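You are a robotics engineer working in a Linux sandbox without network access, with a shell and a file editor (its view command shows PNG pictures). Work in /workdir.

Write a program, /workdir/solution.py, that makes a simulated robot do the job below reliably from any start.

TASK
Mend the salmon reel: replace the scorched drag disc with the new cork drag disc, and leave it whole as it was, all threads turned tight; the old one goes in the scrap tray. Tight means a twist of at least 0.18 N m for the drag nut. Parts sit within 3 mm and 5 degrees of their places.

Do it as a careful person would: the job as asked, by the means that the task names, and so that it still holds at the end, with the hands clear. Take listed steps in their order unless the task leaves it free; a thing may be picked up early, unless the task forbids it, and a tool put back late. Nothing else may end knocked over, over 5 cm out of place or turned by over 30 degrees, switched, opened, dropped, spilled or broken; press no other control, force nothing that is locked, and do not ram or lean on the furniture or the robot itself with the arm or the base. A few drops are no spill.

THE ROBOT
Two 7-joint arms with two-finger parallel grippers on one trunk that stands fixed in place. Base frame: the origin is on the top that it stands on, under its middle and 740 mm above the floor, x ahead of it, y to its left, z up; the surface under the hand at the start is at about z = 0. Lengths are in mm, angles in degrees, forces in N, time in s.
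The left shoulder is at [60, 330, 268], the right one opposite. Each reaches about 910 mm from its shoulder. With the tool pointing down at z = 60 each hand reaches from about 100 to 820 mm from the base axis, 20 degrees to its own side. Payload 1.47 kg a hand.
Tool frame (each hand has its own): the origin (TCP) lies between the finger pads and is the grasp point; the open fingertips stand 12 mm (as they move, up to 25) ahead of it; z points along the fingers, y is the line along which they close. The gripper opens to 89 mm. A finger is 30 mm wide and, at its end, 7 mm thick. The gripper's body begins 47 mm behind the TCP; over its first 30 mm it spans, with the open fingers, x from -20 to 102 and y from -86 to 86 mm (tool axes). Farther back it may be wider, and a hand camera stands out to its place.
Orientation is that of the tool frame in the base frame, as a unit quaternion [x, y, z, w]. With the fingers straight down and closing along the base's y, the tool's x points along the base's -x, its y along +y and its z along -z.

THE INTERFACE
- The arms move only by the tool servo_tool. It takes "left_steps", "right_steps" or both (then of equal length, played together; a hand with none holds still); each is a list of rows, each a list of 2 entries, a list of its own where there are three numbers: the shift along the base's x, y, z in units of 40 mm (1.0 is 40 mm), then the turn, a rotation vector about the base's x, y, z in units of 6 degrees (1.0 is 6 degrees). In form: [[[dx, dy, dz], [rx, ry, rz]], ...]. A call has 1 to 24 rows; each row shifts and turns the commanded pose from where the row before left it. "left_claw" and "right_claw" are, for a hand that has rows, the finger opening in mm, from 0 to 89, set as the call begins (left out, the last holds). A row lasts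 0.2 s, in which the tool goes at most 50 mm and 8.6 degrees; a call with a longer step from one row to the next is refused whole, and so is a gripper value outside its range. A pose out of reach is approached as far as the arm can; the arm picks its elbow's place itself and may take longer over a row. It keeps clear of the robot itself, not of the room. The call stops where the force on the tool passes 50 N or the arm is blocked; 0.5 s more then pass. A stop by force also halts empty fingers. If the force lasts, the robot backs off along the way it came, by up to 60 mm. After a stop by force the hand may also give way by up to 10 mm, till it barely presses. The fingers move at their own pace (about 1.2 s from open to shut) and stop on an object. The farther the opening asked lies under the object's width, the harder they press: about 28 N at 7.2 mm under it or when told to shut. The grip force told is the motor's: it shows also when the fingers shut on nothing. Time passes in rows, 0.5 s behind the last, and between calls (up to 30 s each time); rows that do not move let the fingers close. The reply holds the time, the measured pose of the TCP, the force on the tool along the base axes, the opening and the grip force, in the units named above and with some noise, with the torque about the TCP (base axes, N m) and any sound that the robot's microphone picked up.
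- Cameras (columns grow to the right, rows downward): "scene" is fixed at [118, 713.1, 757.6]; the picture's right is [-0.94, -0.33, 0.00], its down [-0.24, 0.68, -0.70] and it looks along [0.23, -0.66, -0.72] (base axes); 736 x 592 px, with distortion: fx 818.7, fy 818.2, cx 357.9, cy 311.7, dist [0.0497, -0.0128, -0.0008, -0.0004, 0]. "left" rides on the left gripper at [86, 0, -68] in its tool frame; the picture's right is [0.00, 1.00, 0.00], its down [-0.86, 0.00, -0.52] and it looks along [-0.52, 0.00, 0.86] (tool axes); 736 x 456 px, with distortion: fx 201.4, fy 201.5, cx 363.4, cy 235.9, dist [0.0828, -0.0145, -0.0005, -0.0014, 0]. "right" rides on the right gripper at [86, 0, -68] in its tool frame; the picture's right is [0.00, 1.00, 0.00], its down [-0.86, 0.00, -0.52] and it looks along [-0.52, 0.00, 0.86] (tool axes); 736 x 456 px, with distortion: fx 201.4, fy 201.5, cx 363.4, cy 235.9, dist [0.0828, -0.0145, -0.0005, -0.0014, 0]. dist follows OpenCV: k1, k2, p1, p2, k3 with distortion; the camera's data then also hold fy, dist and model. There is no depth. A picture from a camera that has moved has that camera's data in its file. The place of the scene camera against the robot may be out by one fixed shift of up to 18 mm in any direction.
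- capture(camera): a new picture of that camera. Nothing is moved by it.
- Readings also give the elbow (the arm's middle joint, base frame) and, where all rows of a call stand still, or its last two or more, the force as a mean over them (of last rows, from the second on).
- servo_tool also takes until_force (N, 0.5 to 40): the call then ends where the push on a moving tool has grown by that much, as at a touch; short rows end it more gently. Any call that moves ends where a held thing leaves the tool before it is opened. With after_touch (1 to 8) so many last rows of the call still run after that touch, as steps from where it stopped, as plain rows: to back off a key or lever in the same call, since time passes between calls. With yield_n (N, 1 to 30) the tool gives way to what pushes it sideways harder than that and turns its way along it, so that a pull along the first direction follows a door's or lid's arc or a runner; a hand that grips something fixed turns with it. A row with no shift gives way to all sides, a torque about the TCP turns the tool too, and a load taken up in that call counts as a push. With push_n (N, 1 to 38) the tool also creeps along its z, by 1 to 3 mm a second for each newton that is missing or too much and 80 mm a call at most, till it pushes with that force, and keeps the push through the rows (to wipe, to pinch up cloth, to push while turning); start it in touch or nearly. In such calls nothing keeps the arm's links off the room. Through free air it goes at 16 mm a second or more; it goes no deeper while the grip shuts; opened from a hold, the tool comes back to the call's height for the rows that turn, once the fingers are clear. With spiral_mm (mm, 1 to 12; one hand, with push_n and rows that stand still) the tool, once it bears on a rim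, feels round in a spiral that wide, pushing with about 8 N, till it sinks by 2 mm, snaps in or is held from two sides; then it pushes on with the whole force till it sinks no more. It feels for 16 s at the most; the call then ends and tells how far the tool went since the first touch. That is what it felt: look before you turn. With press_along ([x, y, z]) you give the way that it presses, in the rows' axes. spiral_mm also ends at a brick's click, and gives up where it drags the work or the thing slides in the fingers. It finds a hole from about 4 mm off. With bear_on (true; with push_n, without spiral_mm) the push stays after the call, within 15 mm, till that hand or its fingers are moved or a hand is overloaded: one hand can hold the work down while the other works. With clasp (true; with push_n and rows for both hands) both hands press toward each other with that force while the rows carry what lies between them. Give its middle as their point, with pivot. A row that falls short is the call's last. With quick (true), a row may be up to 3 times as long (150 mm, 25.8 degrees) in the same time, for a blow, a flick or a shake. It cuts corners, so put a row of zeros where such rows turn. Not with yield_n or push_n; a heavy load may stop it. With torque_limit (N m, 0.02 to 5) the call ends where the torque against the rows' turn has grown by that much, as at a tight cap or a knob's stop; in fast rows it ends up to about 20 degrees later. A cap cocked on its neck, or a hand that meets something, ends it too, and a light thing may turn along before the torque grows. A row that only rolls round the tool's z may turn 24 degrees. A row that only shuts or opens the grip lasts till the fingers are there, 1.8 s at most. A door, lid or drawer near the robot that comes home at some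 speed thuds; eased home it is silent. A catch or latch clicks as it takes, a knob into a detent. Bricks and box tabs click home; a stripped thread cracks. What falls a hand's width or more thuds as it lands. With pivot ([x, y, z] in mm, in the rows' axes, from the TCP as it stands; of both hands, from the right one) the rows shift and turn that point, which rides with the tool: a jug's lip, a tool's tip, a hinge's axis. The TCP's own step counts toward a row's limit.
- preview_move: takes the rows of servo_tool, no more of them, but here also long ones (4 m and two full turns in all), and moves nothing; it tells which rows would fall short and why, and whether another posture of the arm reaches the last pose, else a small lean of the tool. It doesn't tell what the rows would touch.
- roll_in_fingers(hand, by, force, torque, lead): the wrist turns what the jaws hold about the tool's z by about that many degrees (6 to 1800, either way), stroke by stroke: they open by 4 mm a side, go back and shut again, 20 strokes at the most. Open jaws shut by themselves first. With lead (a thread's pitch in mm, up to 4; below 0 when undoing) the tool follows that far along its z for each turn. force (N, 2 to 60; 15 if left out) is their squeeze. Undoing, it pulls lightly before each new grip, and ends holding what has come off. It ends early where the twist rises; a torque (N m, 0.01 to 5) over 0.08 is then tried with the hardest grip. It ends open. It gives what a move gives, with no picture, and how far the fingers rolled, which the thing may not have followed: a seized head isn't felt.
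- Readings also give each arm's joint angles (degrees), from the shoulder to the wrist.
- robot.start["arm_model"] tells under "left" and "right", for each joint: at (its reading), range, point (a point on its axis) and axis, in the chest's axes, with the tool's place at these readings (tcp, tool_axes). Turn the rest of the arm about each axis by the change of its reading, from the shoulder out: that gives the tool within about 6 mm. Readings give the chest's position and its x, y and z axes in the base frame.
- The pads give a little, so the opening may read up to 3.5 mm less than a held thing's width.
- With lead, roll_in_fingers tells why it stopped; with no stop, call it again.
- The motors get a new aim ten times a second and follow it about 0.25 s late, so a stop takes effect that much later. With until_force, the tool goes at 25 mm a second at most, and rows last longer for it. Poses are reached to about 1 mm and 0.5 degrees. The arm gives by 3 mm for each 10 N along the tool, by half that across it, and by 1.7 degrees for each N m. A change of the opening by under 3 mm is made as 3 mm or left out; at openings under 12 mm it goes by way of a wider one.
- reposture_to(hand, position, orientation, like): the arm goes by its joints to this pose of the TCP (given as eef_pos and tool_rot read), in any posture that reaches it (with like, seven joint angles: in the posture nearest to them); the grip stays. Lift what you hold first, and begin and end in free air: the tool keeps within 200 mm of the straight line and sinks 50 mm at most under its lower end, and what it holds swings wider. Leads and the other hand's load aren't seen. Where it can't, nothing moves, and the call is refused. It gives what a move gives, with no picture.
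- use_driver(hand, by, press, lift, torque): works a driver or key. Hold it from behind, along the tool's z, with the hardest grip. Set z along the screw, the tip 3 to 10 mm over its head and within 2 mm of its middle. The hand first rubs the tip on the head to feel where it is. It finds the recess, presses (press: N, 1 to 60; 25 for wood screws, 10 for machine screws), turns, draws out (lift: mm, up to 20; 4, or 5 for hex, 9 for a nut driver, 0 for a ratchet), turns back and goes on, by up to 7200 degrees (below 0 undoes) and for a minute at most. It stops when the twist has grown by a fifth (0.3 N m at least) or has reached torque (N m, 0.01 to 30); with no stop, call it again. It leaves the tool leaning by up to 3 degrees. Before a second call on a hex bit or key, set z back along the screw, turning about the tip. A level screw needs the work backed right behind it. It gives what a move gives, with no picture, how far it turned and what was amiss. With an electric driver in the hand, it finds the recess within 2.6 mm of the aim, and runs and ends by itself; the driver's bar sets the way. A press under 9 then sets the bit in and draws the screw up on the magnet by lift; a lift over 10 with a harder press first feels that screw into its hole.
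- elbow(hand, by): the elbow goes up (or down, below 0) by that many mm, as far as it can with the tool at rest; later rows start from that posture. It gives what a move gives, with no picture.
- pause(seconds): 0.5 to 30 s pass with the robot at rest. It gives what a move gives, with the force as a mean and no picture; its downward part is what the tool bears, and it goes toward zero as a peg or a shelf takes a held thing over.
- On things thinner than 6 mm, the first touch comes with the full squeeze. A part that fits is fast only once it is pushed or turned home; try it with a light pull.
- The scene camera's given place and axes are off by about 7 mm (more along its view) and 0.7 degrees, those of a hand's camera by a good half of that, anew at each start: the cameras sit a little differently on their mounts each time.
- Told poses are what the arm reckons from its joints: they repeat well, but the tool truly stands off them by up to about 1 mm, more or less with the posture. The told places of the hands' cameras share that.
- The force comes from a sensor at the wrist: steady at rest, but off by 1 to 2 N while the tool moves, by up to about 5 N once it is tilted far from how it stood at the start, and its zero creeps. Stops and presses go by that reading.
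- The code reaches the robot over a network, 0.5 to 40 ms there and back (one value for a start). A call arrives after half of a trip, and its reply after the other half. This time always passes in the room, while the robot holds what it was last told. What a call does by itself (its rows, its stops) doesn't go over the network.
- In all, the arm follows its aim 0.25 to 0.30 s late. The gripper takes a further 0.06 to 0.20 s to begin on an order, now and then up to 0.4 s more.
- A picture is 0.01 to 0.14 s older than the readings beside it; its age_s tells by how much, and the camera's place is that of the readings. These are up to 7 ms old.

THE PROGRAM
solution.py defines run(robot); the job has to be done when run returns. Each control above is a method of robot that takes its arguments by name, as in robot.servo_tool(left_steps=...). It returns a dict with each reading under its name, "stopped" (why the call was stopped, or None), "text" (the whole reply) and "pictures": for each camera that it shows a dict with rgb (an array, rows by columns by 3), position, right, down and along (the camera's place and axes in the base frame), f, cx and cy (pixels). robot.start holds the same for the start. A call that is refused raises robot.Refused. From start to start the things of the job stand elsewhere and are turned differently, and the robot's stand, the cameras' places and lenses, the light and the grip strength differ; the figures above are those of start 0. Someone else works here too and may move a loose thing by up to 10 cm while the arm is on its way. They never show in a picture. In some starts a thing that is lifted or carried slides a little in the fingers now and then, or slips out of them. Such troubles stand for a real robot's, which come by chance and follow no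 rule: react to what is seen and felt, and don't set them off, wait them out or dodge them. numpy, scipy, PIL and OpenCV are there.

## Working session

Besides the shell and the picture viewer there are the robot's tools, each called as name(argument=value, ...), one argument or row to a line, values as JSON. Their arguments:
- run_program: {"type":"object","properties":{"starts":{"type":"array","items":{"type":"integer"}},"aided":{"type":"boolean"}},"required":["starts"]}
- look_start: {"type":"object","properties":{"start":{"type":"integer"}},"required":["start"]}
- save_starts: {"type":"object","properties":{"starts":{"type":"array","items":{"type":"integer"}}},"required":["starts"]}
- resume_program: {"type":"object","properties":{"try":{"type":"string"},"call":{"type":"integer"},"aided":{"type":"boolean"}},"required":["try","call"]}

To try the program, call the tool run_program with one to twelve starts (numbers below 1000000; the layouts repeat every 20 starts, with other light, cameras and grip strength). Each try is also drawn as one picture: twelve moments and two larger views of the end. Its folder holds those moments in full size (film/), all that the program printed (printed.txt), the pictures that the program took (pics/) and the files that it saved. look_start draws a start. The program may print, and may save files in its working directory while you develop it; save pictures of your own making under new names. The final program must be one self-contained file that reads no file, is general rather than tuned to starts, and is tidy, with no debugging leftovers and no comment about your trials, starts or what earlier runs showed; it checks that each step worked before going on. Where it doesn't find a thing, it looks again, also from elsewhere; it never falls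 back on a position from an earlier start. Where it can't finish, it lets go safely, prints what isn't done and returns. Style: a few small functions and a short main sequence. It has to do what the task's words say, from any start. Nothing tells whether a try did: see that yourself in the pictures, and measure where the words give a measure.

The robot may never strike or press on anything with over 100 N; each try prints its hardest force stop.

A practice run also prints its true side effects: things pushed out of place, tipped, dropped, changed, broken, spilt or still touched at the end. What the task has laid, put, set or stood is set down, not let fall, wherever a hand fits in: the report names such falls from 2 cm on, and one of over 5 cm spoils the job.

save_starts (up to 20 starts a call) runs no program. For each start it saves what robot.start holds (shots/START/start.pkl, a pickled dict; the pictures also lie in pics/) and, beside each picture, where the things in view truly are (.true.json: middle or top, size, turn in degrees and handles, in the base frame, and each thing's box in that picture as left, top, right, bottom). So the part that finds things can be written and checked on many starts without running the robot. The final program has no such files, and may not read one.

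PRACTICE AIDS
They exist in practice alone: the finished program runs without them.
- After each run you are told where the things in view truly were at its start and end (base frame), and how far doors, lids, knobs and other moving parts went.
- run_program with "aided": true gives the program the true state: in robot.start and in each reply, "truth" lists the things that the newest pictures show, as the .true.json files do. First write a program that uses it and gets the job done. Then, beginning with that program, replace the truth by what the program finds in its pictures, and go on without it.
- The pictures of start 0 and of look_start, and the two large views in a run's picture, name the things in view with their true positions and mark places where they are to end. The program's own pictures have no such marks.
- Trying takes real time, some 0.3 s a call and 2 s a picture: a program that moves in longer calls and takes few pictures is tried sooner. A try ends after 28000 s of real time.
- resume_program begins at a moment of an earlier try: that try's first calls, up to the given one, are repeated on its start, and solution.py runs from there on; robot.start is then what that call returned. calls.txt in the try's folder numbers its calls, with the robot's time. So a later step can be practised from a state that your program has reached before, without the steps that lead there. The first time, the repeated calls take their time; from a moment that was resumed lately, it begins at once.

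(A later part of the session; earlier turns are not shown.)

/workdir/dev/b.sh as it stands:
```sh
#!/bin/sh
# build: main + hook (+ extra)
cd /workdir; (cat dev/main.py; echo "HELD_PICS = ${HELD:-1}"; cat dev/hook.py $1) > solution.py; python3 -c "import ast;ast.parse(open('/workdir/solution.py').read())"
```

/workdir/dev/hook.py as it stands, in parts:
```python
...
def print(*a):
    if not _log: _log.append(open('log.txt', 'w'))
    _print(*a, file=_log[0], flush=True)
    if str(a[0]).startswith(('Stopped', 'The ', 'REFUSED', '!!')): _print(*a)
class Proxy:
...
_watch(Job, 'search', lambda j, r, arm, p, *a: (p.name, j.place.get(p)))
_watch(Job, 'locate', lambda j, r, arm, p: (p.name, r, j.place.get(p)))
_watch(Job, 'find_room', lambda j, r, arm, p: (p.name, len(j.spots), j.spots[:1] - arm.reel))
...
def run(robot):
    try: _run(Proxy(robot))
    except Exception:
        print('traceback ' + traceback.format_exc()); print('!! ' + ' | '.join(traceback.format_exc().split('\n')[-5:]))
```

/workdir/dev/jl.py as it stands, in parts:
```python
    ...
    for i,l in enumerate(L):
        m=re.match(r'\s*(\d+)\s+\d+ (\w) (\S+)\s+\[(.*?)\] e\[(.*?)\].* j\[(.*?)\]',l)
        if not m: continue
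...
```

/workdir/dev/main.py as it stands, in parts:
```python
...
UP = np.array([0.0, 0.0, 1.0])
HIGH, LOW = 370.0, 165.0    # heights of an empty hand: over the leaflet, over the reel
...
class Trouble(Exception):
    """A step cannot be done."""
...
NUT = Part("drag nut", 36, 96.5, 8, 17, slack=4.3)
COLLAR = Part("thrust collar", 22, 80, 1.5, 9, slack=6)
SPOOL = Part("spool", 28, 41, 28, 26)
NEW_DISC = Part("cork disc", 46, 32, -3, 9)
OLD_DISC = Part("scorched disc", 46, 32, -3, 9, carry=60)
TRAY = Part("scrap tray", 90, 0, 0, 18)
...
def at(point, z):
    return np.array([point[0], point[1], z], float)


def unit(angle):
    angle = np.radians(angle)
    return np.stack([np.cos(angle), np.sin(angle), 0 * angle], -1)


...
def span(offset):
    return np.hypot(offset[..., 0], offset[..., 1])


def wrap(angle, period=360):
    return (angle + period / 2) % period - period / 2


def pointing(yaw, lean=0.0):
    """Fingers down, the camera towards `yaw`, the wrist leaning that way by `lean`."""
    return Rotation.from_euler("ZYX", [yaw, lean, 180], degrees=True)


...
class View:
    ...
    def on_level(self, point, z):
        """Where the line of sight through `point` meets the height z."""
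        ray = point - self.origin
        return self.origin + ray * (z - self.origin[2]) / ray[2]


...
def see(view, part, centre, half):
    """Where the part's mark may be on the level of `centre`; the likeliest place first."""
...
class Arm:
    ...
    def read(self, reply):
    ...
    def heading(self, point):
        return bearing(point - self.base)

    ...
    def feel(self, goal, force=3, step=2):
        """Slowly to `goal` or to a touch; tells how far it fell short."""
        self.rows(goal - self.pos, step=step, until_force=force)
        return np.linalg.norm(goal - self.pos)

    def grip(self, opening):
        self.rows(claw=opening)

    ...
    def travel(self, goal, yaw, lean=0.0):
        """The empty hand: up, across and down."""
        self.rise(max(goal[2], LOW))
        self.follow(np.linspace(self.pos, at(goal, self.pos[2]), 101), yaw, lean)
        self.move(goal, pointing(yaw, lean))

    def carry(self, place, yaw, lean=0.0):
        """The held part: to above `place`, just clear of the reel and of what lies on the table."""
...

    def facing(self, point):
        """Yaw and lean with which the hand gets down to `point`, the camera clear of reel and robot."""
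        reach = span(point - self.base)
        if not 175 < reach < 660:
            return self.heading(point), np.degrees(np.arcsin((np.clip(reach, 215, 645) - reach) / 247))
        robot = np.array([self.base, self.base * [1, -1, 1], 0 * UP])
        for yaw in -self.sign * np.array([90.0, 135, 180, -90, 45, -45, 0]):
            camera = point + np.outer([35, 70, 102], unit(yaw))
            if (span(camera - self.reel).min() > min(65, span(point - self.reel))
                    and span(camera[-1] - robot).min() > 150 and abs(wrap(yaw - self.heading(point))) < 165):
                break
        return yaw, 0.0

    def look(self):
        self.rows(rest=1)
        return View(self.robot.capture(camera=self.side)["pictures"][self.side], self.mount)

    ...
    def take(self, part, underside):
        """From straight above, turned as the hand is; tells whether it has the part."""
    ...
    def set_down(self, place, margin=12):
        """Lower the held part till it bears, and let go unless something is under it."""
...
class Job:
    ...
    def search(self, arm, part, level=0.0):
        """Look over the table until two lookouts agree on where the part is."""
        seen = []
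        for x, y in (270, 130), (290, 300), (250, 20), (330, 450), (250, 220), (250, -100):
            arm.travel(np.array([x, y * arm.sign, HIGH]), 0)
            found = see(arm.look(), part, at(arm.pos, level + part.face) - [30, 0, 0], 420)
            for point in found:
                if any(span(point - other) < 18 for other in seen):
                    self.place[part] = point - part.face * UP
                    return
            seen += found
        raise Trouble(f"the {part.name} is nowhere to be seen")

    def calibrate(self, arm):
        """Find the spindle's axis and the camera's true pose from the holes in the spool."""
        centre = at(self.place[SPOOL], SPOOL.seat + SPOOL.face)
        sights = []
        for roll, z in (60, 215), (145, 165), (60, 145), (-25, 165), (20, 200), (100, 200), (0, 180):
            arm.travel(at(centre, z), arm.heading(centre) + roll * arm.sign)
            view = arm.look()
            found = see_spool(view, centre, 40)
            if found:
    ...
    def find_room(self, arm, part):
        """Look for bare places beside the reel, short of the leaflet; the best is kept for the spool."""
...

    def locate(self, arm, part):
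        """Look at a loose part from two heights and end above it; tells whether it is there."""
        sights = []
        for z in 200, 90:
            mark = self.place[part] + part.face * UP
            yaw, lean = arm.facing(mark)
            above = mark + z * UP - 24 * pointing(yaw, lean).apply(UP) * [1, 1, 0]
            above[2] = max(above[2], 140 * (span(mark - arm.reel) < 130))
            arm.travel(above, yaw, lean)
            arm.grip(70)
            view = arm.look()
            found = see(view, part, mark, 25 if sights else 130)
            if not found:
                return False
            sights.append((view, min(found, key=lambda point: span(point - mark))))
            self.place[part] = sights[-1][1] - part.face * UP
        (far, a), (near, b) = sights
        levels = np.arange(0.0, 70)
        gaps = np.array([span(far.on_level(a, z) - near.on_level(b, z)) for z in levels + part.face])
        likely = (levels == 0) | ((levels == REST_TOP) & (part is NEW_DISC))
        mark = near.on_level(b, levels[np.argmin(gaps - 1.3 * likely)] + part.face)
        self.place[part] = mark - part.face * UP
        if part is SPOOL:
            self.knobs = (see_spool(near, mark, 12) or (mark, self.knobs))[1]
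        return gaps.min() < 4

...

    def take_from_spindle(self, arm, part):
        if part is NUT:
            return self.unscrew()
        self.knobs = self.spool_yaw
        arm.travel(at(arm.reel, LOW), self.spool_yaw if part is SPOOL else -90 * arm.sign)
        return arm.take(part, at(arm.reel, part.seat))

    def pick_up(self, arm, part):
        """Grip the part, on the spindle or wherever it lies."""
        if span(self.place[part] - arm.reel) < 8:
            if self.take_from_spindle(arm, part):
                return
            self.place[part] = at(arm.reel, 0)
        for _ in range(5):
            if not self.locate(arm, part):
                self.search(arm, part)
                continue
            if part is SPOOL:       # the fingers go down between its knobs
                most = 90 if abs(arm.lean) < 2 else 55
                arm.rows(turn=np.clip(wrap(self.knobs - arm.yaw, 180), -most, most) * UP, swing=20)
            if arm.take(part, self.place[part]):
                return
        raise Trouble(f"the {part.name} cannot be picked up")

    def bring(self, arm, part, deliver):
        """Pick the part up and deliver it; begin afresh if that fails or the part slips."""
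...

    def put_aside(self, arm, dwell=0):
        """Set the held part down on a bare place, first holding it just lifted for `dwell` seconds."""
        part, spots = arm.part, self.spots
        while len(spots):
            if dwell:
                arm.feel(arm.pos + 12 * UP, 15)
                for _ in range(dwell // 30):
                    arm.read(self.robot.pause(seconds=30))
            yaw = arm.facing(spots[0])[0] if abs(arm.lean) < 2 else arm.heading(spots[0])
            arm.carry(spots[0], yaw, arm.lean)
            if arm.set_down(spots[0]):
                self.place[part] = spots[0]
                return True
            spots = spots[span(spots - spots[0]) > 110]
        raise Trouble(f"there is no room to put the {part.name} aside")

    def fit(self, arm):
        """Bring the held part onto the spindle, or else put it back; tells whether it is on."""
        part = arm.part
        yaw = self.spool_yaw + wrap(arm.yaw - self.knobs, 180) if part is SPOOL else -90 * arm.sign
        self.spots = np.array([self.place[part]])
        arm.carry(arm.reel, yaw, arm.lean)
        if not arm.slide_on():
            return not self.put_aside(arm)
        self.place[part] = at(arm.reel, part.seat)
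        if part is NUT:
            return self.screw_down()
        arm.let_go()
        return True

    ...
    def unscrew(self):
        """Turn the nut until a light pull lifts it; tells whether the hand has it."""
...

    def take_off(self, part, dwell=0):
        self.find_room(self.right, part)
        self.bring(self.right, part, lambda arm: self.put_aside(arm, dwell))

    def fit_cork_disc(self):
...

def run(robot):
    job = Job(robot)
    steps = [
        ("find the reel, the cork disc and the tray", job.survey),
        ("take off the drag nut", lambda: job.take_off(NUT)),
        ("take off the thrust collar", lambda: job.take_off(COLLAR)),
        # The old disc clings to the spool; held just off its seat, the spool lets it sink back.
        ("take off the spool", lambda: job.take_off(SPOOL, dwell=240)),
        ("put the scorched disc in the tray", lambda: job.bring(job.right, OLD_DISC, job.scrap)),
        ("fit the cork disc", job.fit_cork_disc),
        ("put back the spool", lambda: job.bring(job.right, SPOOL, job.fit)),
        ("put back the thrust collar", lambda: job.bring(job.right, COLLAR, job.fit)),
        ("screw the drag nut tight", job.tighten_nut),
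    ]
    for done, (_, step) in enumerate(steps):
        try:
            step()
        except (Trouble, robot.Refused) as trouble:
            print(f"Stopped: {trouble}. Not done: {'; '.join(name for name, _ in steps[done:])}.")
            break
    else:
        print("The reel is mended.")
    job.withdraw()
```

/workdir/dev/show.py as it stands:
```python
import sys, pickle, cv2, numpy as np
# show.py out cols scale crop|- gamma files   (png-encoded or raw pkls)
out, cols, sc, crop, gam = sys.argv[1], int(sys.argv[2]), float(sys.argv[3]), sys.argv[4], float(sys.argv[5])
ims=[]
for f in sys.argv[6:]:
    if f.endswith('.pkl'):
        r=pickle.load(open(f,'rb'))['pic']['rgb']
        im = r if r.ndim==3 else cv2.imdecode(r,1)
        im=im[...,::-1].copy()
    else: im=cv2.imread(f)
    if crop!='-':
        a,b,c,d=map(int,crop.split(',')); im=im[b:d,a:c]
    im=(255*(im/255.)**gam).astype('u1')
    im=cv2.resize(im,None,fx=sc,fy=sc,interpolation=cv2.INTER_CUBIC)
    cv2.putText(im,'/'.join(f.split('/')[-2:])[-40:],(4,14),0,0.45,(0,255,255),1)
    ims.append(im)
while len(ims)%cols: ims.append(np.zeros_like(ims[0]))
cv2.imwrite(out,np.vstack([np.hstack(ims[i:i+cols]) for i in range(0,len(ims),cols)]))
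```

```bash
cd /workdir && python3 - <<'E'
p='dev/main.py'; s=open(p).read()
def rep(a,b,n=1):
    global s
    assert s.count(a)==n,(a,s.count(a)); s=s.replace(a,b)
a=s.index('    def facing(self'); b=s.index('    def look(self')
s=s[:a]+'''    def facing(self, point, choice=0):
        """Yaw and lean with which the hand gets down to `point`, the camera clear of reel and robot."""
        reach = span(point - self.base)
        if not 175 < reach < 660:
            return self.heading(point), np.degrees(np.arcsin((np.clip(reach, 215, 645) - reach) / 247))
        robot = np.array([self.base, self.base * [1, -1, 1], 0 * UP])

        def clear(yaw):
            camera = point + np.outer([35, 70, 102], unit(yaw))
            return ((point[2] > 55 or span(camera - self.reel).min() > min(65, span(point - self.reel)))
                    and span(camera[-1] - robot).min() > 150 and abs(wrap(yaw - self.heading(point))) < 165)

        yaws = list(filter(clear, -self.sign * np.array([90.0, 135, 180, -90, 45, -45]))) or [0.0]
        return yaws[choice % len(yaws)], 0.0

'''+s[b:]
a=s.index('    def locate(self'); b=s.index('        (far, a), (near, b)')
s=s[:a]+'''    def locate(self, arm, part, attempt):
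        """Look at a loose part from two heights and end above it; tells whether it is there."""
        mark = self.place[part] + part.face * UP
        marks = [mark] + [at(mark, 55 + part.face)] * int(span(mark - arm.reel) < 180)  # it may lie on the reel
        sights = []
        for z in 200, 90:
            by_reel = int(span(mark - arm.reel) < 130)
            yaw, lean = arm.facing(mark - part.face * UP, attempt * by_reel)
            above = mark + z * UP - 24 * pointing(yaw, lean).apply(UP) * [1, 1, 0]
            arm.travel(at(above, max(above[2], 140 * by_reel)), yaw, lean)
            arm.grip(70)
            view = arm.look()
            found = [point for guess in marks for point in see(view, part, guess, 25 if sights else 130)
                     if span(view.on_level(point, part.seat + part.face) - arm.reel) > 12]
            if not found:
                return False
            mark = min(found, key=lambda point: span(point - mark))
            marks = [view.on_level(mark, guess[2]) for guess in marks]
            sights.append((view, mark))
'''+s[b:]
rep('''        if span(self.place[part] - arm.reel) < 8:
            if self.take_from_spindle(arm, part):
                return
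            self.place[part] = at(arm.reel, 0)
        for _ in range(5):
            if not self.locate(arm, part):
''','''        if span(self.place[part] - arm.reel) < 60:
            if self.take_from_spindle(arm, part):
                return
            self.place[part] = at(self.place[part], 0)
        for attempt in range(6):
            if not self.locate(arm, part, attempt):
''')
rep("(330, 450), (250, 220), (250, -100):","(330, 450), (250, 220), (250, -100), (260, 560):")
open(p,'w').write(s)
p='dev/hook.py'; s=open(p).read()
rep("lambda j, r, arm, p: (p.name, r, j.place.get(p)))","lambda j, r, arm, p, *a: (p.name, r, j.place.get(p)))")
open(p,'w').write(s)
E
cat > dev/mk.py <<'E'
# mk.py RUN CALL 'code' : build a resumable program that restores the job's state from a log
import sys,re,subprocess
run,call,code=sys.argv[1],int(sys.argv[2]),sys.argv[3]
L=[]
for l in open(f'/workdir/runs/{run}/log.txt'):
    m=re.match(r'\s*(\d+) ',l)
    if m and int(m[1])>call: break
    L.append(l)
cal=[eval(l.split('calibrate')[1].replace('np.float64','')) for l in L if '== calibrate' in l]
pl={}
for l in L:
    m=re.search(r"== search \('(.*?)', array\((.*?)\)",l)
    if m: pl[m[1]]=eval(m[2])
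src=f'''
def run(robot):
    robot = Proxy(robot); job = Job(robot); left, right = job.left, job.right
    for arm, c in zip((left, right), {cal}): arm.mount, arm.reel = np.array(c[0]), np.array(c[1]); job.knobs = c[2]
    job.spool_yaw = job.knobs % 180
    for part in NUT, COLLAR, SPOOL, OLD_DISC: job.place[part] = at(right.reel, part.seat)
    job.place[TRAY] = np.array({pl['scrap tray']}); job.place[NEW_DISC] = np.array({pl['cork disc']})
    try:
'''+''.join('        '+l+'\n' for l in code.split('\n'))+'''    except Exception:
        print('!! ' + traceback.format_exc()[-600:])
'''
open('/workdir/dev/_x.py','w').write(src)
subprocess.run('HELD=0 /workdir/dev/b.sh dev/_x.py',shell=True)
E
python3 dev/mk.py 037_start39 192 'job.place[COLLAR] = at(right.pos, 0)
job.spots = np.array([right.reel + [63, -448, 0]])
job.bring(right, COLLAR, job.put_aside)
job.bring(right, COLLAR, job.fit)
job.place[NUT] = np.array([161., -48, 0])
job.tighten_nut()
job.withdraw()'
```

```text
(no output)
```

resume_program(
  try="037_start39",
  call=192,
  aided=true,
)

```text
start 39: the program ran to its end; ended at 550 s after 178 calls; force stops 0; side effects: none; picture: runs/038_start39/film.png
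truly, at the start (base frame, mm): cork drag disc middle [201.0, 325.0, 18.0], turned -92.0 degrees; reel spool middle [210.0, 150.0, 64.0], turned -90.0 degrees; thrust collar middle [210.0, 150.0, 84.0], turned -90.0 degrees; drag nut middle [210.0, 150.0, 101.0], turned -90.0 degrees; reel scrap top [280.0, -160.0, 4.0], turned -90.0 degrees; reel leaflet middle [524.0, 63.0, 133.0], turned -88.0 degrees; scrap tray middle [280.0, -160.0, 11.0], turned -90.0 degrees; disc rest middle [201.0, 325.0, 7.0], turned -92.0 degrees
truly, at the end (base frame, mm): cork drag disc middle [201.0, 325.0, 18.0], turned -92.0 degrees; reel spool middle [210.0, 150.0, 64.0], turned -90.0 degrees; thrust collar middle [210.0, 150.0, 84.0], turned 143.0 degrees; drag nut middle [210.0, 150.0, 101.0], turned 45.0 degrees; reel scrap top [280.0, -160.0, 4.0], turned -90.0 degrees; disc rest middle [201.0, 325.0, 7.0], turned -92.0 degrees; reel leaflet middle [524.0, 63.0, 133.0], turned -88.0 degrees; scrap tray middle [280.0, -160.0, 11.0], turned -90.0 degrees
```

```bash
cd /workdir && grep "==\|TRUTH\|take/" runs/038_start39/log.txt | cut -c1-170 | head -40; ls runs/038_start39/*.pkl; python3 dev/show.py a.png 2 4 268,150,468,330 0.9 runs/038_start39/*locate.pkl
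```

```text
  5   264 r take_from_spindle/take/move        [209.5 150.4 136.7] e[90.   0.1] f[0.4 0.  0.1] t-0.01 w38.4 j[47, 14, 27, 117, -8, 51, -12] 
  6   268 r take_from_spindle/take/feel        [210.9 148.4 104.4] e[90.   0.1] f[0.3 0.  0.2] t0.01 w38.4 j[47, 17, 26, 119, -10, 46, -10] 
  7   268 r take_from_spindle/take/move        [210.6 150.  106.4] e[90.  0.] f[ 0.3 -0.2  0.1] t0.0 w38.4 j[47, 17, 26, 119, -10, 46, -10] 
  8   270 r take/close_on/grip                 [210.6 150.  106.3] e[90.  0.] f[ 0.2 -0.2  0.1] t0.01 w10.5 j[47, 17, 26, 119, -10, 46, -10] 
  9   271 r take_from_spindle/take/grip        [210.5 150.  106.3] e[90.  0.] f[ 0.2 -0.1  0.2] t0.01 w38.4 j[47, 17, 26, 119, -10, 46, -10] 
      TRUTH cork drag disc [201. 325.  18.] yaw -92.0 tilt 0
      TRUTH reel spool [210. 150.  65.] yaw -90.0 tilt 0
      TRUTH thrust collar [166. 162.  73.] yaw -130.0 tilt 180
      TRUTH drag nut [161. -48.  12.] yaw 62.0 tilt 0
      TRUTH disc rest [201. 325.   7.] yaw -92.0 tilt 0
      TRUTH reel leaflet [524.  63. 133.] yaw -88.0 tilt 0
      TRUTH scrap tray [ 280. -160.   11.] yaw -90.0 tilt 0
   == locate ('thrust collar', np.True_, array([165.1, 161.7,  68. ]))
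 24   284 r pick_up/take/move                  [165.1 161.4 124.3] e[-179.9    0.1] f[ 0.5 -0.1  0.2] t0.0 w38.4 j[44, 17, 36, 118, -13, 50, -93] 
 25   287 r pick_up/take/feel                  [165.6 161.4  92.8] e[-179.9    0.1] f[ 0.3 -0.2  0.1] t0.01 w38.4 j[45, 20, 35, 119, -16, 46, -91] 
 26   288 r pick_up/take/move                  [164.6 162.3  95. ] e[-179.9    0.1] f[ 0.3 -0.2  0.1] t0.0 w38.4 j[45, 20, 35, 119, -16, 46, -91] 
 27   289 r take/close_on/grip                 [164.7 162.4  95.1] e[-179.9    0.1] f[0.4 0.  0.3] t0.01 w21.9 j[45, 20, 35, 119, -16, 46, -91] 
      TRUTH thrust collar [ 275. -300.    5.] yaw 140.0 tilt 180
   == locate ('thrust collar', np.True_, array([ 274.4, -299.4,    0. ]))
 47   314 r pick_up/take/move                  [ 274.3 -299.4   56.8] e[89.8  0. ] f[ 0.3 -0.1  0. ] t-0.01 w38.1 j[2, -34, 10, 179, 9, 35, -88] 
 48   317 r pick_up/take/feel                  [ 274.7 -298.6   24.8] e[90.  0.] f[ 0.2 -0.5  0.5] t-0.01 w38.1 j[2, -22, 10, 180, 10, 22, -88] the force on the tool chan
 49   318 r pick_up/take/move                  [ 274.2 -299.4   25.4] e[89.8 -0.1] f[0.3 0.  0. ] t0.0 w38.1 j[2, -22, 10, 180, 10, 23, -88] 
 50   319 r take/close_on/grip                 [ 274.  -299.5   26.4] e[89.8 -0.1] f[ 0.5 -0.3 -0.2] t0.0 w21.9 j[2, -23, 10, 180, 10, 23, -88] 
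   == slide_on ('thrust collar', True, array([ 0.9,  0.6, -0.3]))
      TRUTH thrust collar [210. 150.  85.] yaw 143.0 tilt 180
   == locate ('drag nut', np.True_, array([161. , -48.2,   0. ]))
 73   352 r pick_up/take/move                  [161.7 -48.2  61.7] e[90.1 -0.2] f[ 0.7 -0.1  0.1] t0.0 w51.6 j[59, -14, 12, 163, 6, 30, -24] 
 74   355 r pick_up/take/feel                  [160.6 -47.8  29.6] e[90.1 -0.2] f[ 0.3 -0.3  0. ] t-0.01 w51.6 j[58, -6, 13, 164, 4, 22, -22] 
 75   356 r pick_up/take/move                  [160.7 -47.8  31.8] e[90.1 -0.2] f[0.5 0.  0.1] t-0.01 w51.6 j[58, -6, 13, 164, 4, 22, -22] 
 76   357 r take/close_on/grip                 [160.7 -47.8  31.9] e[90.1 -0.2] f[0.7 0.  0.4] t-0.01 w35.7 j[58, -6, 13, 164, 4, 22, -22] 
   == slide_on ('drag nut', True, array([ 0.5, -2.8,  2.4]))
   == nut_top 112.53637566535483
runs/038_start39/016_r_locate.pkl
runs/038_start39/023_r_locate.pkl
runs/038_start39/041_r_locate.pkl
runs/038_start39/046_r_locate.pkl
runs/038_start39/067_r_locate.pkl
runs/038_start39/072_r_locate.pkl
```

View /workdir/a.png

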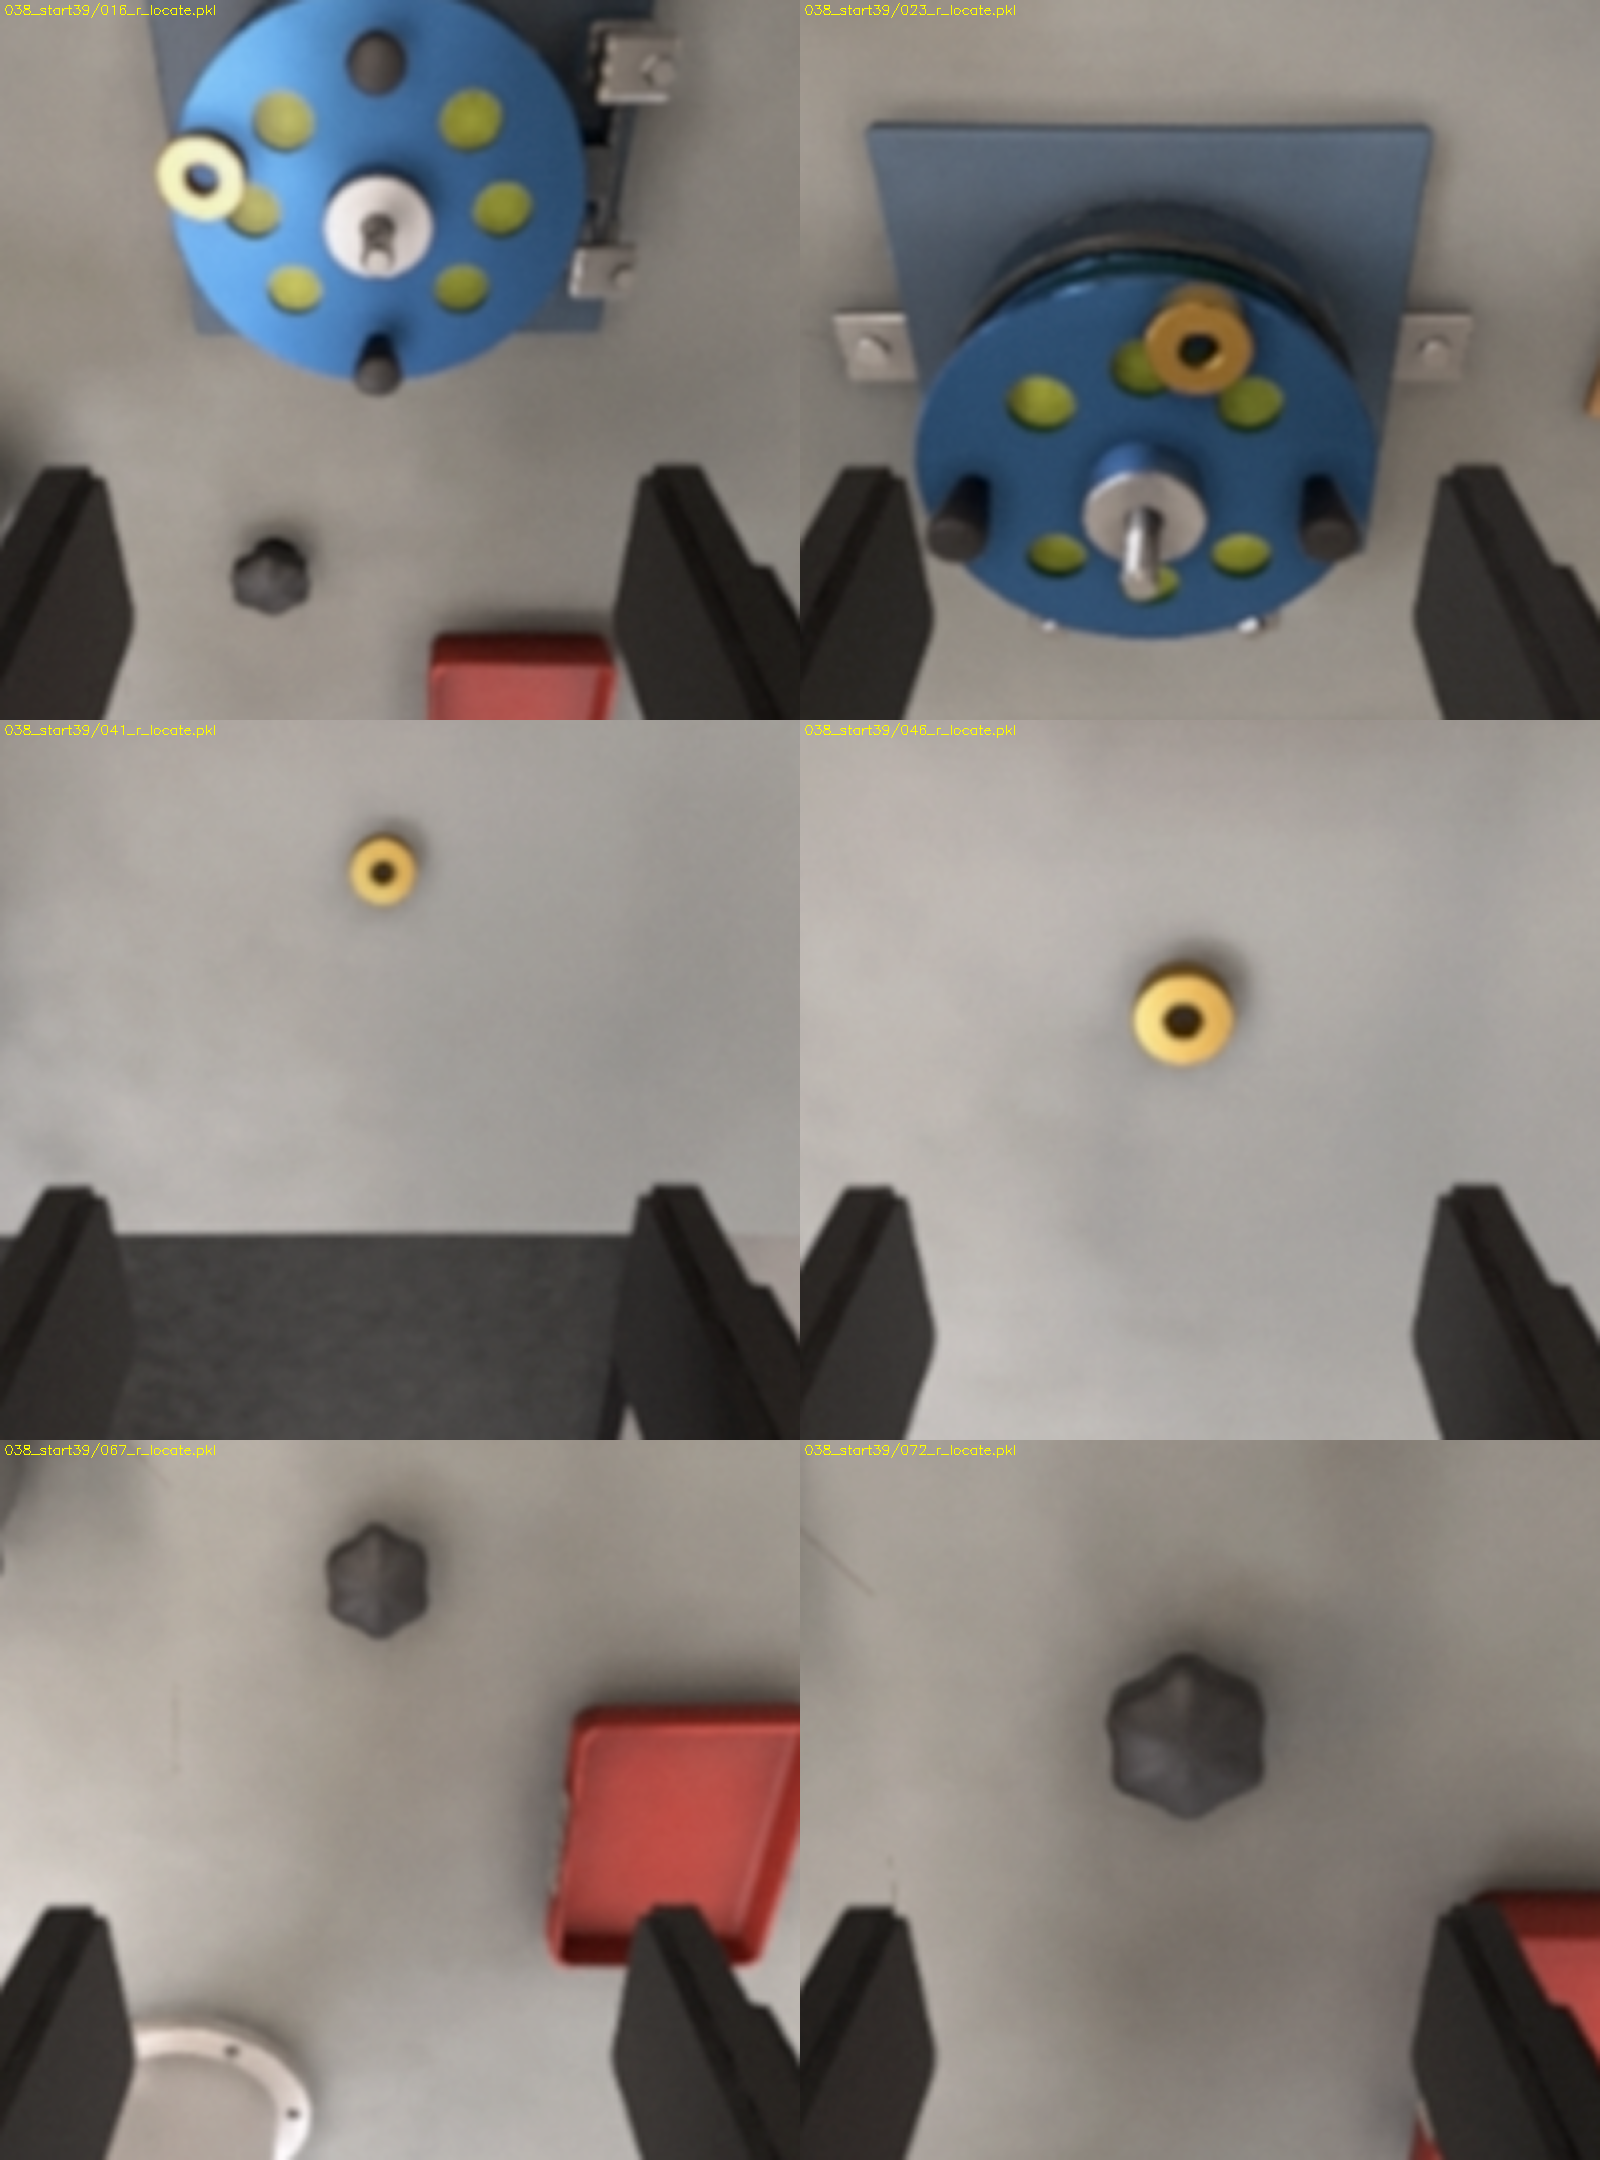

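```bash
cd /workdir && python3 - <<'E'
p='dev/main.py'; s=open(p).read()
def rep(a,b,n=1):
    global s
    assert s.count(a)==n,(a,s.count(a)); s=s.replace(a,b)
a=s.index('    def put_aside(self'); b=s.index('    def fit(self')
s=s[:a]+'''    def put_aside(self, arm):
        """Set the held part down on a bare place."""
        part, spots = arm.part, self.spots
        while len(spots):
            yaw = arm.facing(spots[0])[0] if abs(arm.lean) < 2 else arm.heading(spots[0])
            arm.carry(spots[0], yaw, arm.lean)
            if arm.set_down(spots[0]):
                self.place[part] = spots[0]
                return True
            if part is SPOOL:
                self.shed_disc(arm)
            spots = spots[span(spots - spots[0]) > 110]
        raise Trouble(f"there is no room to put the {part.name} aside")

'''+s[b:]
a=s.index('    def take_from_spindle(self'); b=s.index('    def pick_up(self')
s=s[:a]+'''    def shed_disc(self, arm):
        """The old disc clings under the spool: hold that just lifted until the disc has sunk back."""
        arm.feel(arm.pos + 12 * UP, 15)
        for _ in range(8):
            arm.read(self.robot.pause(seconds=30))

    def take_from_spindle(self, arm, part):
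        """Tells whether the part was there."""
        if part is NUT:
            return self.unscrew()
        arm.travel(at(arm.reel, LOW), self.spool_yaw if part is SPOOL else -90 * arm.sign)
        if arm.take(part, at(arm.reel, part.seat)) and part is SPOOL:
            self.knobs = self.spool_yaw
            self.shed_disc(arm)
        return arm.part is part

'''+s[b:]
rep('''    def take_off(self, part, dwell=0):
        self.find_room(self.right, part)
        self.bring(self.right, part, lambda arm: self.put_aside(arm, dwell))
''','''    def take_off(self, part):
        self.find_room(self.right, part)
        self.bring(self.right, part, self.put_aside)
''')
rep('''        # The old disc clings to the spool; held just off its seat, the spool lets it sink back.
''','')
rep("job.take_off(SPOOL, dwell=240)","job.take_off(SPOOL)")
open(p,'w').write(s)
E
grep -n "put_aside\|_put" dev/hook.py; HELD=0 dev/b.sh
```

```text
(no output)
```

run_program(
  starts=[24,41,43,45,48,52,55,56,57,59,44,50],
  aided=true,
)

```text
start 24: the program ran to its end; ended at 946 s after 473 calls; force stops 0; side effects: none; picture: runs/039_start24/film.png
truly, at the start (base frame, mm): cork drag disc middle [118.0, 171.0, 18.0], turned -122.0 degrees; reel spool middle [160.0, -50.0, 64.0], turned -90.0 degrees; thrust collar middle [160.0, -50.0, 84.0], turned -90.0 degrees; drag nut middle [160.0, -50.0, 101.0], turned -90.0 degrees; reel scrap top [230.0, -360.0, 4.0], turned -90.0 degrees; reel leaflet middle [446.0, -10.0, 133.0], turned -81.0 degrees; scrap tray middle [230.0, -360.0, 11.0], turned -90.0 degrees
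truly, at the end (base frame, mm): cork drag disc middle [160.0, -50.0, 37.0], turned -141.0 degrees; reel spool middle [160.0, -50.0, 65.0], turned -91.0 degrees; thrust collar middle [160.0, -50.0, 84.0], turned -91.0 degrees; drag nut middle [160.0, -50.0, 101.0], turned 151.0 degrees; scorched drag disc middle [231.0, -361.0, 9.0], turned 176.0 degrees; reel scrap top [230.0, -360.0, 4.0], turned -90.0 degrees; reel leaflet middle [446.0, -10.0, 133.0], turned -81.0 degrees; disc rest middle [118.0, 171.0, 7.0], turned -122.0 degrees; scrap tray middle [230.0, -360.0, 11.0], turned -90.0 degrees
The reel is mended.

start 41: the program ran to its end; ended at 906 s after 448 calls; force stops 0; side effects: none; picture: runs/039_start41/film.png
truly, at the start (base frame, mm): cork drag disc middle [180.0, 285.0, 18.0], turned -66.0 degrees; reel spool middle [260.0, 100.0, 64.0], turned -90.0 degrees; thrust collar middle [260.0, 100.0, 84.0], turned -90.0 degrees; drag nut middle [260.0, 100.0, 101.0], turned -90.0 degrees; reel scrap top [330.0, -210.0, 4.0], turned -90.0 degrees; reel leaflet middle [538.0, 12.0, 133.0], turned -102.0 degrees; scrap tray middle [330.0, -210.0, 11.0], turned -90.0 degrees; disc rest middle [180.0, 285.0, 7.0], turned -66.0 degrees
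truly, at the end (base frame, mm): cork drag disc middle [260.0, 100.0, 37.0], turned -135.0 degrees; reel spool middle [260.0, 100.0, 65.0], turned -90.0 degrees; thrust collar middle [260.0, 100.0, 84.0], turned -90.0 degrees; drag nut middle [260.0, 100.0, 101.0], turned 58.0 degrees; scorched drag disc middle [329.0, -211.0, 9.0], turned -91.0 degrees; reel scrap top [330.0, -210.0, 4.0], turned -90.0 degrees; disc rest middle [180.0, 285.0, 7.0], turned -66.0 degrees; reel leaflet middle [538.0, 12.0, 133.0], turned -102.0 degrees; scrap tray middle [330.0, -210.0, 11.0], turned -90.0 degrees
The reel is mended.

start 43: the program ran to its end; ended at 888 s after 452 calls; force stops 0; side effects: none; picture: runs/039_start43/film.png
truly, at the start (base frame, mm): cork drag disc middle [114.0, 107.0, 18.0], turned -89.0 degrees; reel spool middle [260.0, 0.0, 64.0], turned -90.0 degrees; thrust collar middle [260.0, 0.0, 84.0], turned -90.0 degrees; drag nut middle [260.0, 0.0, 101.0], turned -90.0 degrees; reel scrap top [330.0, -310.0, 4.0], turned -90.0 degrees; scrap tray middle [330.0, -310.0, 11.0], turned -90.0 degrees; reel leaflet middle [582.0, -9.0, 133.0], turned -78.0 degrees
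truly, at the end (base frame, mm): cork drag disc middle [260.0, 0.0, 37.0], turned -135.0 degrees; reel spool middle [260.0, 0.0, 65.0], turned -90.0 degrees; thrust collar middle [260.0, 0.0, 84.0], turned -90.0 degrees; drag nut middle [260.0, 0.0, 101.0], turned 52.0 degrees; scorched drag disc middle [329.0, -310.0, 9.0], turned -92.0 degrees; reel scrap top [330.0, -310.0, 4.0], turned -90.0 degrees; disc rest middle [114.0, 107.0, 7.0], turned -89.0 degrees; reel leaflet middle [582.0, -9.0, 133.0], turned -78.0 degrees; scrap tray middle [330.0, -310.0, 11.0], turned -90.0 degrees
The reel is mended.

start 45: the program ran to its end; ended at 956 s after 495 calls; force stops 0; side effects: none; picture: runs/039_start45/film.png
truly, at the start (base frame, mm): cork drag disc middle [97.0, 211.0, 18.0], turned -59.0 degrees; reel spool middle [210.0, 50.0, 64.0], turned -90.0 degrees; thrust collar middle [210.0, 50.0, 84.0], turned -90.0 degrees; drag nut middle [210.0, 50.0, 101.0], turned -90.0 degrees; reel scrap top [280.0, -260.0, 4.0], turned -90.0 degrees; reel leaflet middle [520.0, 152.0, 133.0], turned -95.0 degrees; scrap tray middle [280.0, -260.0, 11.0], turned -90.0 degrees
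truly, at the end (base frame, mm): cork drag disc middle [210.0, 50.0, 37.0], turned -76.0 degrees; reel spool middle [210.0, 50.0, 65.0], turned -90.0 degrees; thrust collar middle [210.0, 50.0, 84.0], turned -89.0 degrees; drag nut middle [210.0, 50.0, 101.0], turned 61.0 degrees; scorched drag disc middle [280.0, -261.0, 9.0], turned -90.0 degrees; reel scrap top [280.0, -260.0, 4.0], turned -90.0 degrees; disc rest middle [97.0, 211.0, 7.0], turned -59.0 degrees; reel leaflet middle [520.0, 152.0, 133.0], turned -95.0 degrees; scrap tray middle [280.0, -260.0, 11.0], turned -90.0 degrees
The reel is mended.

start 48: the program ran to its end; ended at 968 s after 506 calls; force stops 0; side effects: none; picture: runs/039_start48/film.png
truly, at the start (base frame, mm): cork drag disc middle [231.0, 158.0, 18.0], turned -78.0 degrees; reel spool middle [210.0, -50.0, 64.0], turned -90.0 degrees; thrust collar middle [210.0, -50.0, 84.0], turned -90.0 degrees; drag nut middle [210.0, -50.0, 101.0], turned -90.0 degrees; reel scrap top [280.0, -360.0, 4.0], turned -90.0 degrees; reel leaflet middle [477.0, 56.0, 133.0], turned -81.0 degrees; scrap tray middle [280.0, -360.0, 11.0], turned -90.0 degrees; disc rest middle [231.0, 158.0, 7.0], turned -78.0 degrees
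truly, at the end (base frame, mm): cork drag disc middle [210.0, -50.0, 37.0], turned -36.0 degrees; reel spool middle [210.0, -50.0, 65.0], turned -90.0 degrees; thrust collar middle [210.0, -50.0, 84.0], turned -113.0 degrees; drag nut middle [210.0, -50.0, 101.0], turned 71.0 degrees; scorched drag disc middle [281.0, -360.0, 9.0], turned -90.0 degrees; reel scrap top [280.0, -360.0, 4.0], turned -90.0 degrees; disc rest middle [231.0, 158.0, 7.0], turned -78.0 degrees; reel leaflet middle [477.0, 56.0, 133.0], turned -81.0 degrees; scrap tray middle [280.0, -360.0, 11.0], turned -90.0 degrees
The thrust collar has slipped out of the fingers.
The thrust collar has slipped out of the fingers.
The cork disc has slipped out of the fingers.
The reel is mended.

start 52: the program ran to its end; ended at 802 s after 448 calls; force stops 0; side effects: none; picture: runs/039_start52/film.png
truly, at the start (base frame, mm): cork drag disc middle [193.0, 263.0, 18.0], turned -87.0 degrees; reel spool middle [260.0, 0.0, 64.0], turned -90.0 degrees; thrust collar middle [260.0, 0.0, 84.0], turned -90.0 degrees; drag nut middle [260.0, 0.0, 101.0], turned -90.0 degrees; reel scrap top [330.0, -310.0, 4.0], turned -90.0 degrees; reel leaflet middle [565.0, 115.0, 133.0], turned -101.0 degrees; scrap tray middle [330.0, -310.0, 11.0], turned -90.0 degrees; disc rest middle [193.0, 263.0, 7.0], turned -87.0 degrees
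truly, at the end (base frame, mm): cork drag disc middle [260.0, 0.0, 37.0], turned -150.0 degrees; reel spool middle [331.0, -240.0, 37.0], turned -48.0 degrees; thrust collar middle [247.0, -437.0, 5.0], turned -90.0 degrees; drag nut middle [316.0, -149.0, 12.0], turned 63.0 degrees; scorched drag disc middle [341.0, -325.0, 9.0], turned -79.0 degrees; reel scrap top [342.0, -331.0, 4.0], turned -90.0 degrees; scrap tray middle [342.0, -331.0, 11.0], turned -90.0 degrees; disc rest middle [193.0, 263.0, 7.0], turned -87.0 degrees
The spool has slipped out of the fingers.
Stopped: the spool cannot be picked up. Not done: put back the spool; put back the thrust collar; screw the drag nut tight.

start 55: the program ran to its end; ended at 917 s after 451 calls; force stops 0; side effects: none; picture: runs/039_start55/film.png
truly, at the start (base frame, mm): cork drag disc middle [256.0, 280.0, 18.0], turned -113.0 degrees; reel spool middle [260.0, 0.0, 64.0], turned -90.0 degrees; thrust collar middle [260.0, 0.0, 84.0], turned -90.0 degrees; drag nut middle [260.0, 0.0, 101.0], turned -90.0 degrees; reel scrap top [330.0, -310.0, 4.0], turned -90.0 degrees; reel leaflet middle [545.0, -125.0, 133.0], turned -97.0 degrees; scrap tray middle [330.0, -310.0, 11.0], turned -90.0 degrees; disc rest middle [256.0, 280.0, 7.0], turned -113.0 degrees
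truly, at the end (base frame, mm): cork drag disc middle [260.0, 0.0, 37.0], turned -114.0 degrees; reel spool middle [260.0, 0.0, 65.0], turned -93.0 degrees; thrust collar middle [260.0, 0.0, 84.0], turned -90.0 degrees; drag nut middle [260.0, 0.0, 101.0], turned 60.0 degrees; scorched drag disc middle [329.0, -311.0, 9.0], turned -89.0 degrees; reel scrap top [330.0, -310.0, 4.0], turned -90.0 degrees; reel leaflet middle [545.0, -125.0, 133.0], turned -97.0 degrees; disc rest middle [256.0, 280.0, 7.0], turned -113.0 degrees; scrap tray middle [330.0, -310.0, 11.0], turned -90.0 degrees
The reel is mended.

start 56: the program ran to its end; ended at 711 s after 360 calls; force stops 0; side effects: none; picture: runs/039_start56/film.png
truly, at the start (base frame, mm): cork drag disc middle [216.0, 323.0, 18.0], turned -99.0 degrees; reel spool middle [210.0, 50.0, 64.0], turned -90.0 degrees; thrust collar middle [210.0, 50.0, 84.0], turned -90.0 degrees; drag nut middle [210.0, 50.0, 101.0], turned -90.0 degrees; reel scrap top [280.0, -260.0, 4.0], turned -90.0 degrees; reel leaflet middle [528.0, -38.0, 133.0], turned -86.0 degrees; disc rest middle [216.0, 323.0, 7.0], turned -99.0 degrees; scrap tray middle [280.0, -260.0, 11.0], turned -90.0 degrees
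truly, at the end (base frame, mm): cork drag disc middle [175.0, 190.0, 5.0], turned -152.0 degrees; reel spool middle [258.0, -100.0, 24.0], turned -90.0 degrees; thrust collar middle [210.0, -487.0, 5.0], turned -90.0 degrees; drag nut middle [265.0, -400.0, 12.0], turned 62.0 degrees; scorched drag disc middle [281.0, -262.0, 9.0], turned -96.0 degrees; reel scrap top [280.0, -260.0, 4.0], turned -90.0 degrees; scrap tray middle [280.0, -260.0, 11.0], turned -90.0 degrees; disc rest middle [216.0, 323.0, 7.0], turned -99.0 degrees
The cork disc has slipped out of the fingers.
The cork disc has slipped out of the fingers.
Stopped: the cork disc is nowhere to be seen. Not done: fit the cork disc; put back the spool; put back the thrust collar; screw the drag nut tight.

start 57: the program ran to its end; ended at 962 s after 476 calls; force stops 0; side effects: none; picture: runs/039_start57/film.png
truly, at the start (base frame, mm): cork drag disc middle [167.0, 272.0, 18.0], turned -95.0 degrees; reel spool middle [210.0, 0.0, 64.0], turned -90.0 degrees; thrust collar middle [210.0, 0.0, 84.0], turned -90.0 degrees; drag nut middle [210.0, 0.0, 101.0], turned -90.0 degrees; reel scrap top [280.0, -310.0, 4.0], turned -90.0 degrees; reel leaflet middle [514.0, 5.0, 133.0], turned -103.0 degrees; scrap tray middle [280.0, -310.0, 11.0], turned -90.0 degrees; disc rest middle [167.0, 272.0, 7.0], turned -95.0 degrees
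truly, at the end (base frame, mm): cork drag disc middle [210.0, 0.0, 37.0], turned -162.0 degrees; reel spool middle [210.0, 0.0, 65.0], turned -90.0 degrees; thrust collar middle [210.0, 0.0, 84.0], turned -90.0 degrees; drag nut middle [210.0, 0.0, 101.0], turned 59.0 degrees; scorched drag disc middle [281.0, -310.0, 9.0], turned -77.0 degrees; reel scrap top [280.0, -310.0, 4.0], turned -90.0 degrees; reel leaflet middle [514.0, 5.0, 133.0], turned -103.0 degrees; disc rest middle [167.0, 272.0, 7.0], turned -95.0 degrees; scrap tray middle [280.0, -310.0, 11.0], turned -90.0 degrees
The reel is mended.

start 59: the program ran to its end; ended at 930 s after 453 calls; force stops 0; side effects: none; picture: runs/039_start59/film.png
truly, at the start (base frame, mm): cork drag disc middle [201.0, 325.0, 18.0], turned -92.0 degrees; reel spool middle [210.0, 150.0, 64.0], turned -90.0 degrees; thrust collar middle [210.0, 150.0, 84.0], turned -90.0 degrees; drag nut middle [210.0, 150.0, 101.0], turned -90.0 degrees; reel scrap top [280.0, -160.0, 4.0], turned -90.0 degrees; reel leaflet middle [524.0, 63.0, 133.0], turned -88.0 degrees; scrap tray middle [280.0, -160.0, 11.0], turned -90.0 degrees
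truly, at the end (base frame, mm): cork drag disc middle [210.0, 150.0, 37.0], turned -176.0 degrees; reel spool middle [210.0, 150.0, 65.0], turned -86.0 degrees; thrust collar middle [210.0, 150.0, 84.0], turned -68.0 degrees; drag nut middle [210.0, 150.0, 101.0], turned 70.0 degrees; scorched drag disc middle [279.0, -161.0, 9.0], turned -97.0 degrees; reel scrap top [280.0, -160.0, 4.0], turned -90.0 degrees; disc rest middle [201.0, 325.0, 7.0], turned -92.0 degrees; reel leaflet middle [524.0, 63.0, 133.0], turned -88.0 degrees; scrap tray middle [280.0, -160.0, 11.0], turned -90.0 degrees
The reel is mended.

start 44: the program ran to its end; ended at 937 s after 476 calls; force stops 0; side effects: none; picture: runs/039_start44/film.png
truly, at the start (base frame, mm): cork drag disc middle [118.0, 171.0, 18.0], turned -122.0 degrees; reel spool middle [160.0, -50.0, 64.0], turned -90.0 degrees; thrust collar middle [160.0, -50.0, 84.0], turned -90.0 degrees; drag nut middle [160.0, -50.0, 101.0], turned -90.0 degrees; reel scrap top [230.0, -360.0, 4.0], turned -90.0 degrees; reel leaflet middle [446.0, -10.0, 133.0], turned -81.0 degrees; scrap tray middle [230.0, -360.0, 11.0], turned -90.0 degrees
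truly, at the end (base frame, mm): cork drag disc middle [160.0, -50.0, 37.0], turned -135.0 degrees; reel spool middle [160.0, -50.0, 65.0], turned -90.0 degrees; thrust collar middle [160.0, -50.0, 84.0], turned -90.0 degrees; drag nut middle [160.0, -50.0, 101.0], turned 52.0 degrees; scorched drag disc middle [229.0, -361.0, 9.0], turned 168.0 degrees; reel scrap top [230.0, -360.0, 4.0], turned -90.0 degrees; reel leaflet middle [446.0, -10.0, 133.0], turned -81.0 degrees; disc rest middle [118.0, 170.0, 7.0], turned -122.0 degrees; scrap tray middle [230.0, -360.0, 11.0], turned -90.0 degrees
The reel is mended.

start 50: the program ran to its end; ended at 953 s after 465 calls; force stops 0; side effects: none; picture: runs/039_start50/film.png
truly, at the start (base frame, mm): cork drag disc middle [215.0, 408.0, 18.0], turned -114.0 degrees; reel spool middle [160.0, 150.0, 64.0], turned -90.0 degrees; thrust collar middle [160.0, 150.0, 84.0], turned -90.0 degrees; drag nut middle [160.0, 150.0, 101.0], turned -90.0 degrees; reel scrap top [230.0, -160.0, 4.0], turned -90.0 degrees; reel leaflet middle [479.0, 127.0, 133.0], turned -80.0 degrees; disc rest middle [215.0, 408.0, 7.0], turned -114.0 degrees; scrap tray middle [230.0, -160.0, 11.0], turned -90.0 degrees
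truly, at the end (base frame, mm): cork drag disc middle [160.0, 150.0, 37.0], turned 130.0 degrees; reel spool middle [160.0, 150.0, 65.0], turned -90.0 degrees; thrust collar middle [160.0, 150.0, 84.0], turned -89.0 degrees; drag nut middle [160.0, 150.0, 101.0], turned 56.0 degrees; scorched drag disc middle [229.0, -160.0, 9.0], turned -91.0 degrees; reel scrap top [230.0, -160.0, 4.0], turned -90.0 degrees; reel leaflet middle [479.0, 127.0, 133.0], turned -80.0 degrees; disc rest middle [215.0, 408.0, 7.0], turned -114.0 degrees; scrap tray middle [230.0, -160.0, 11.0], turned -90.0 degrees
The reel is mended.
```

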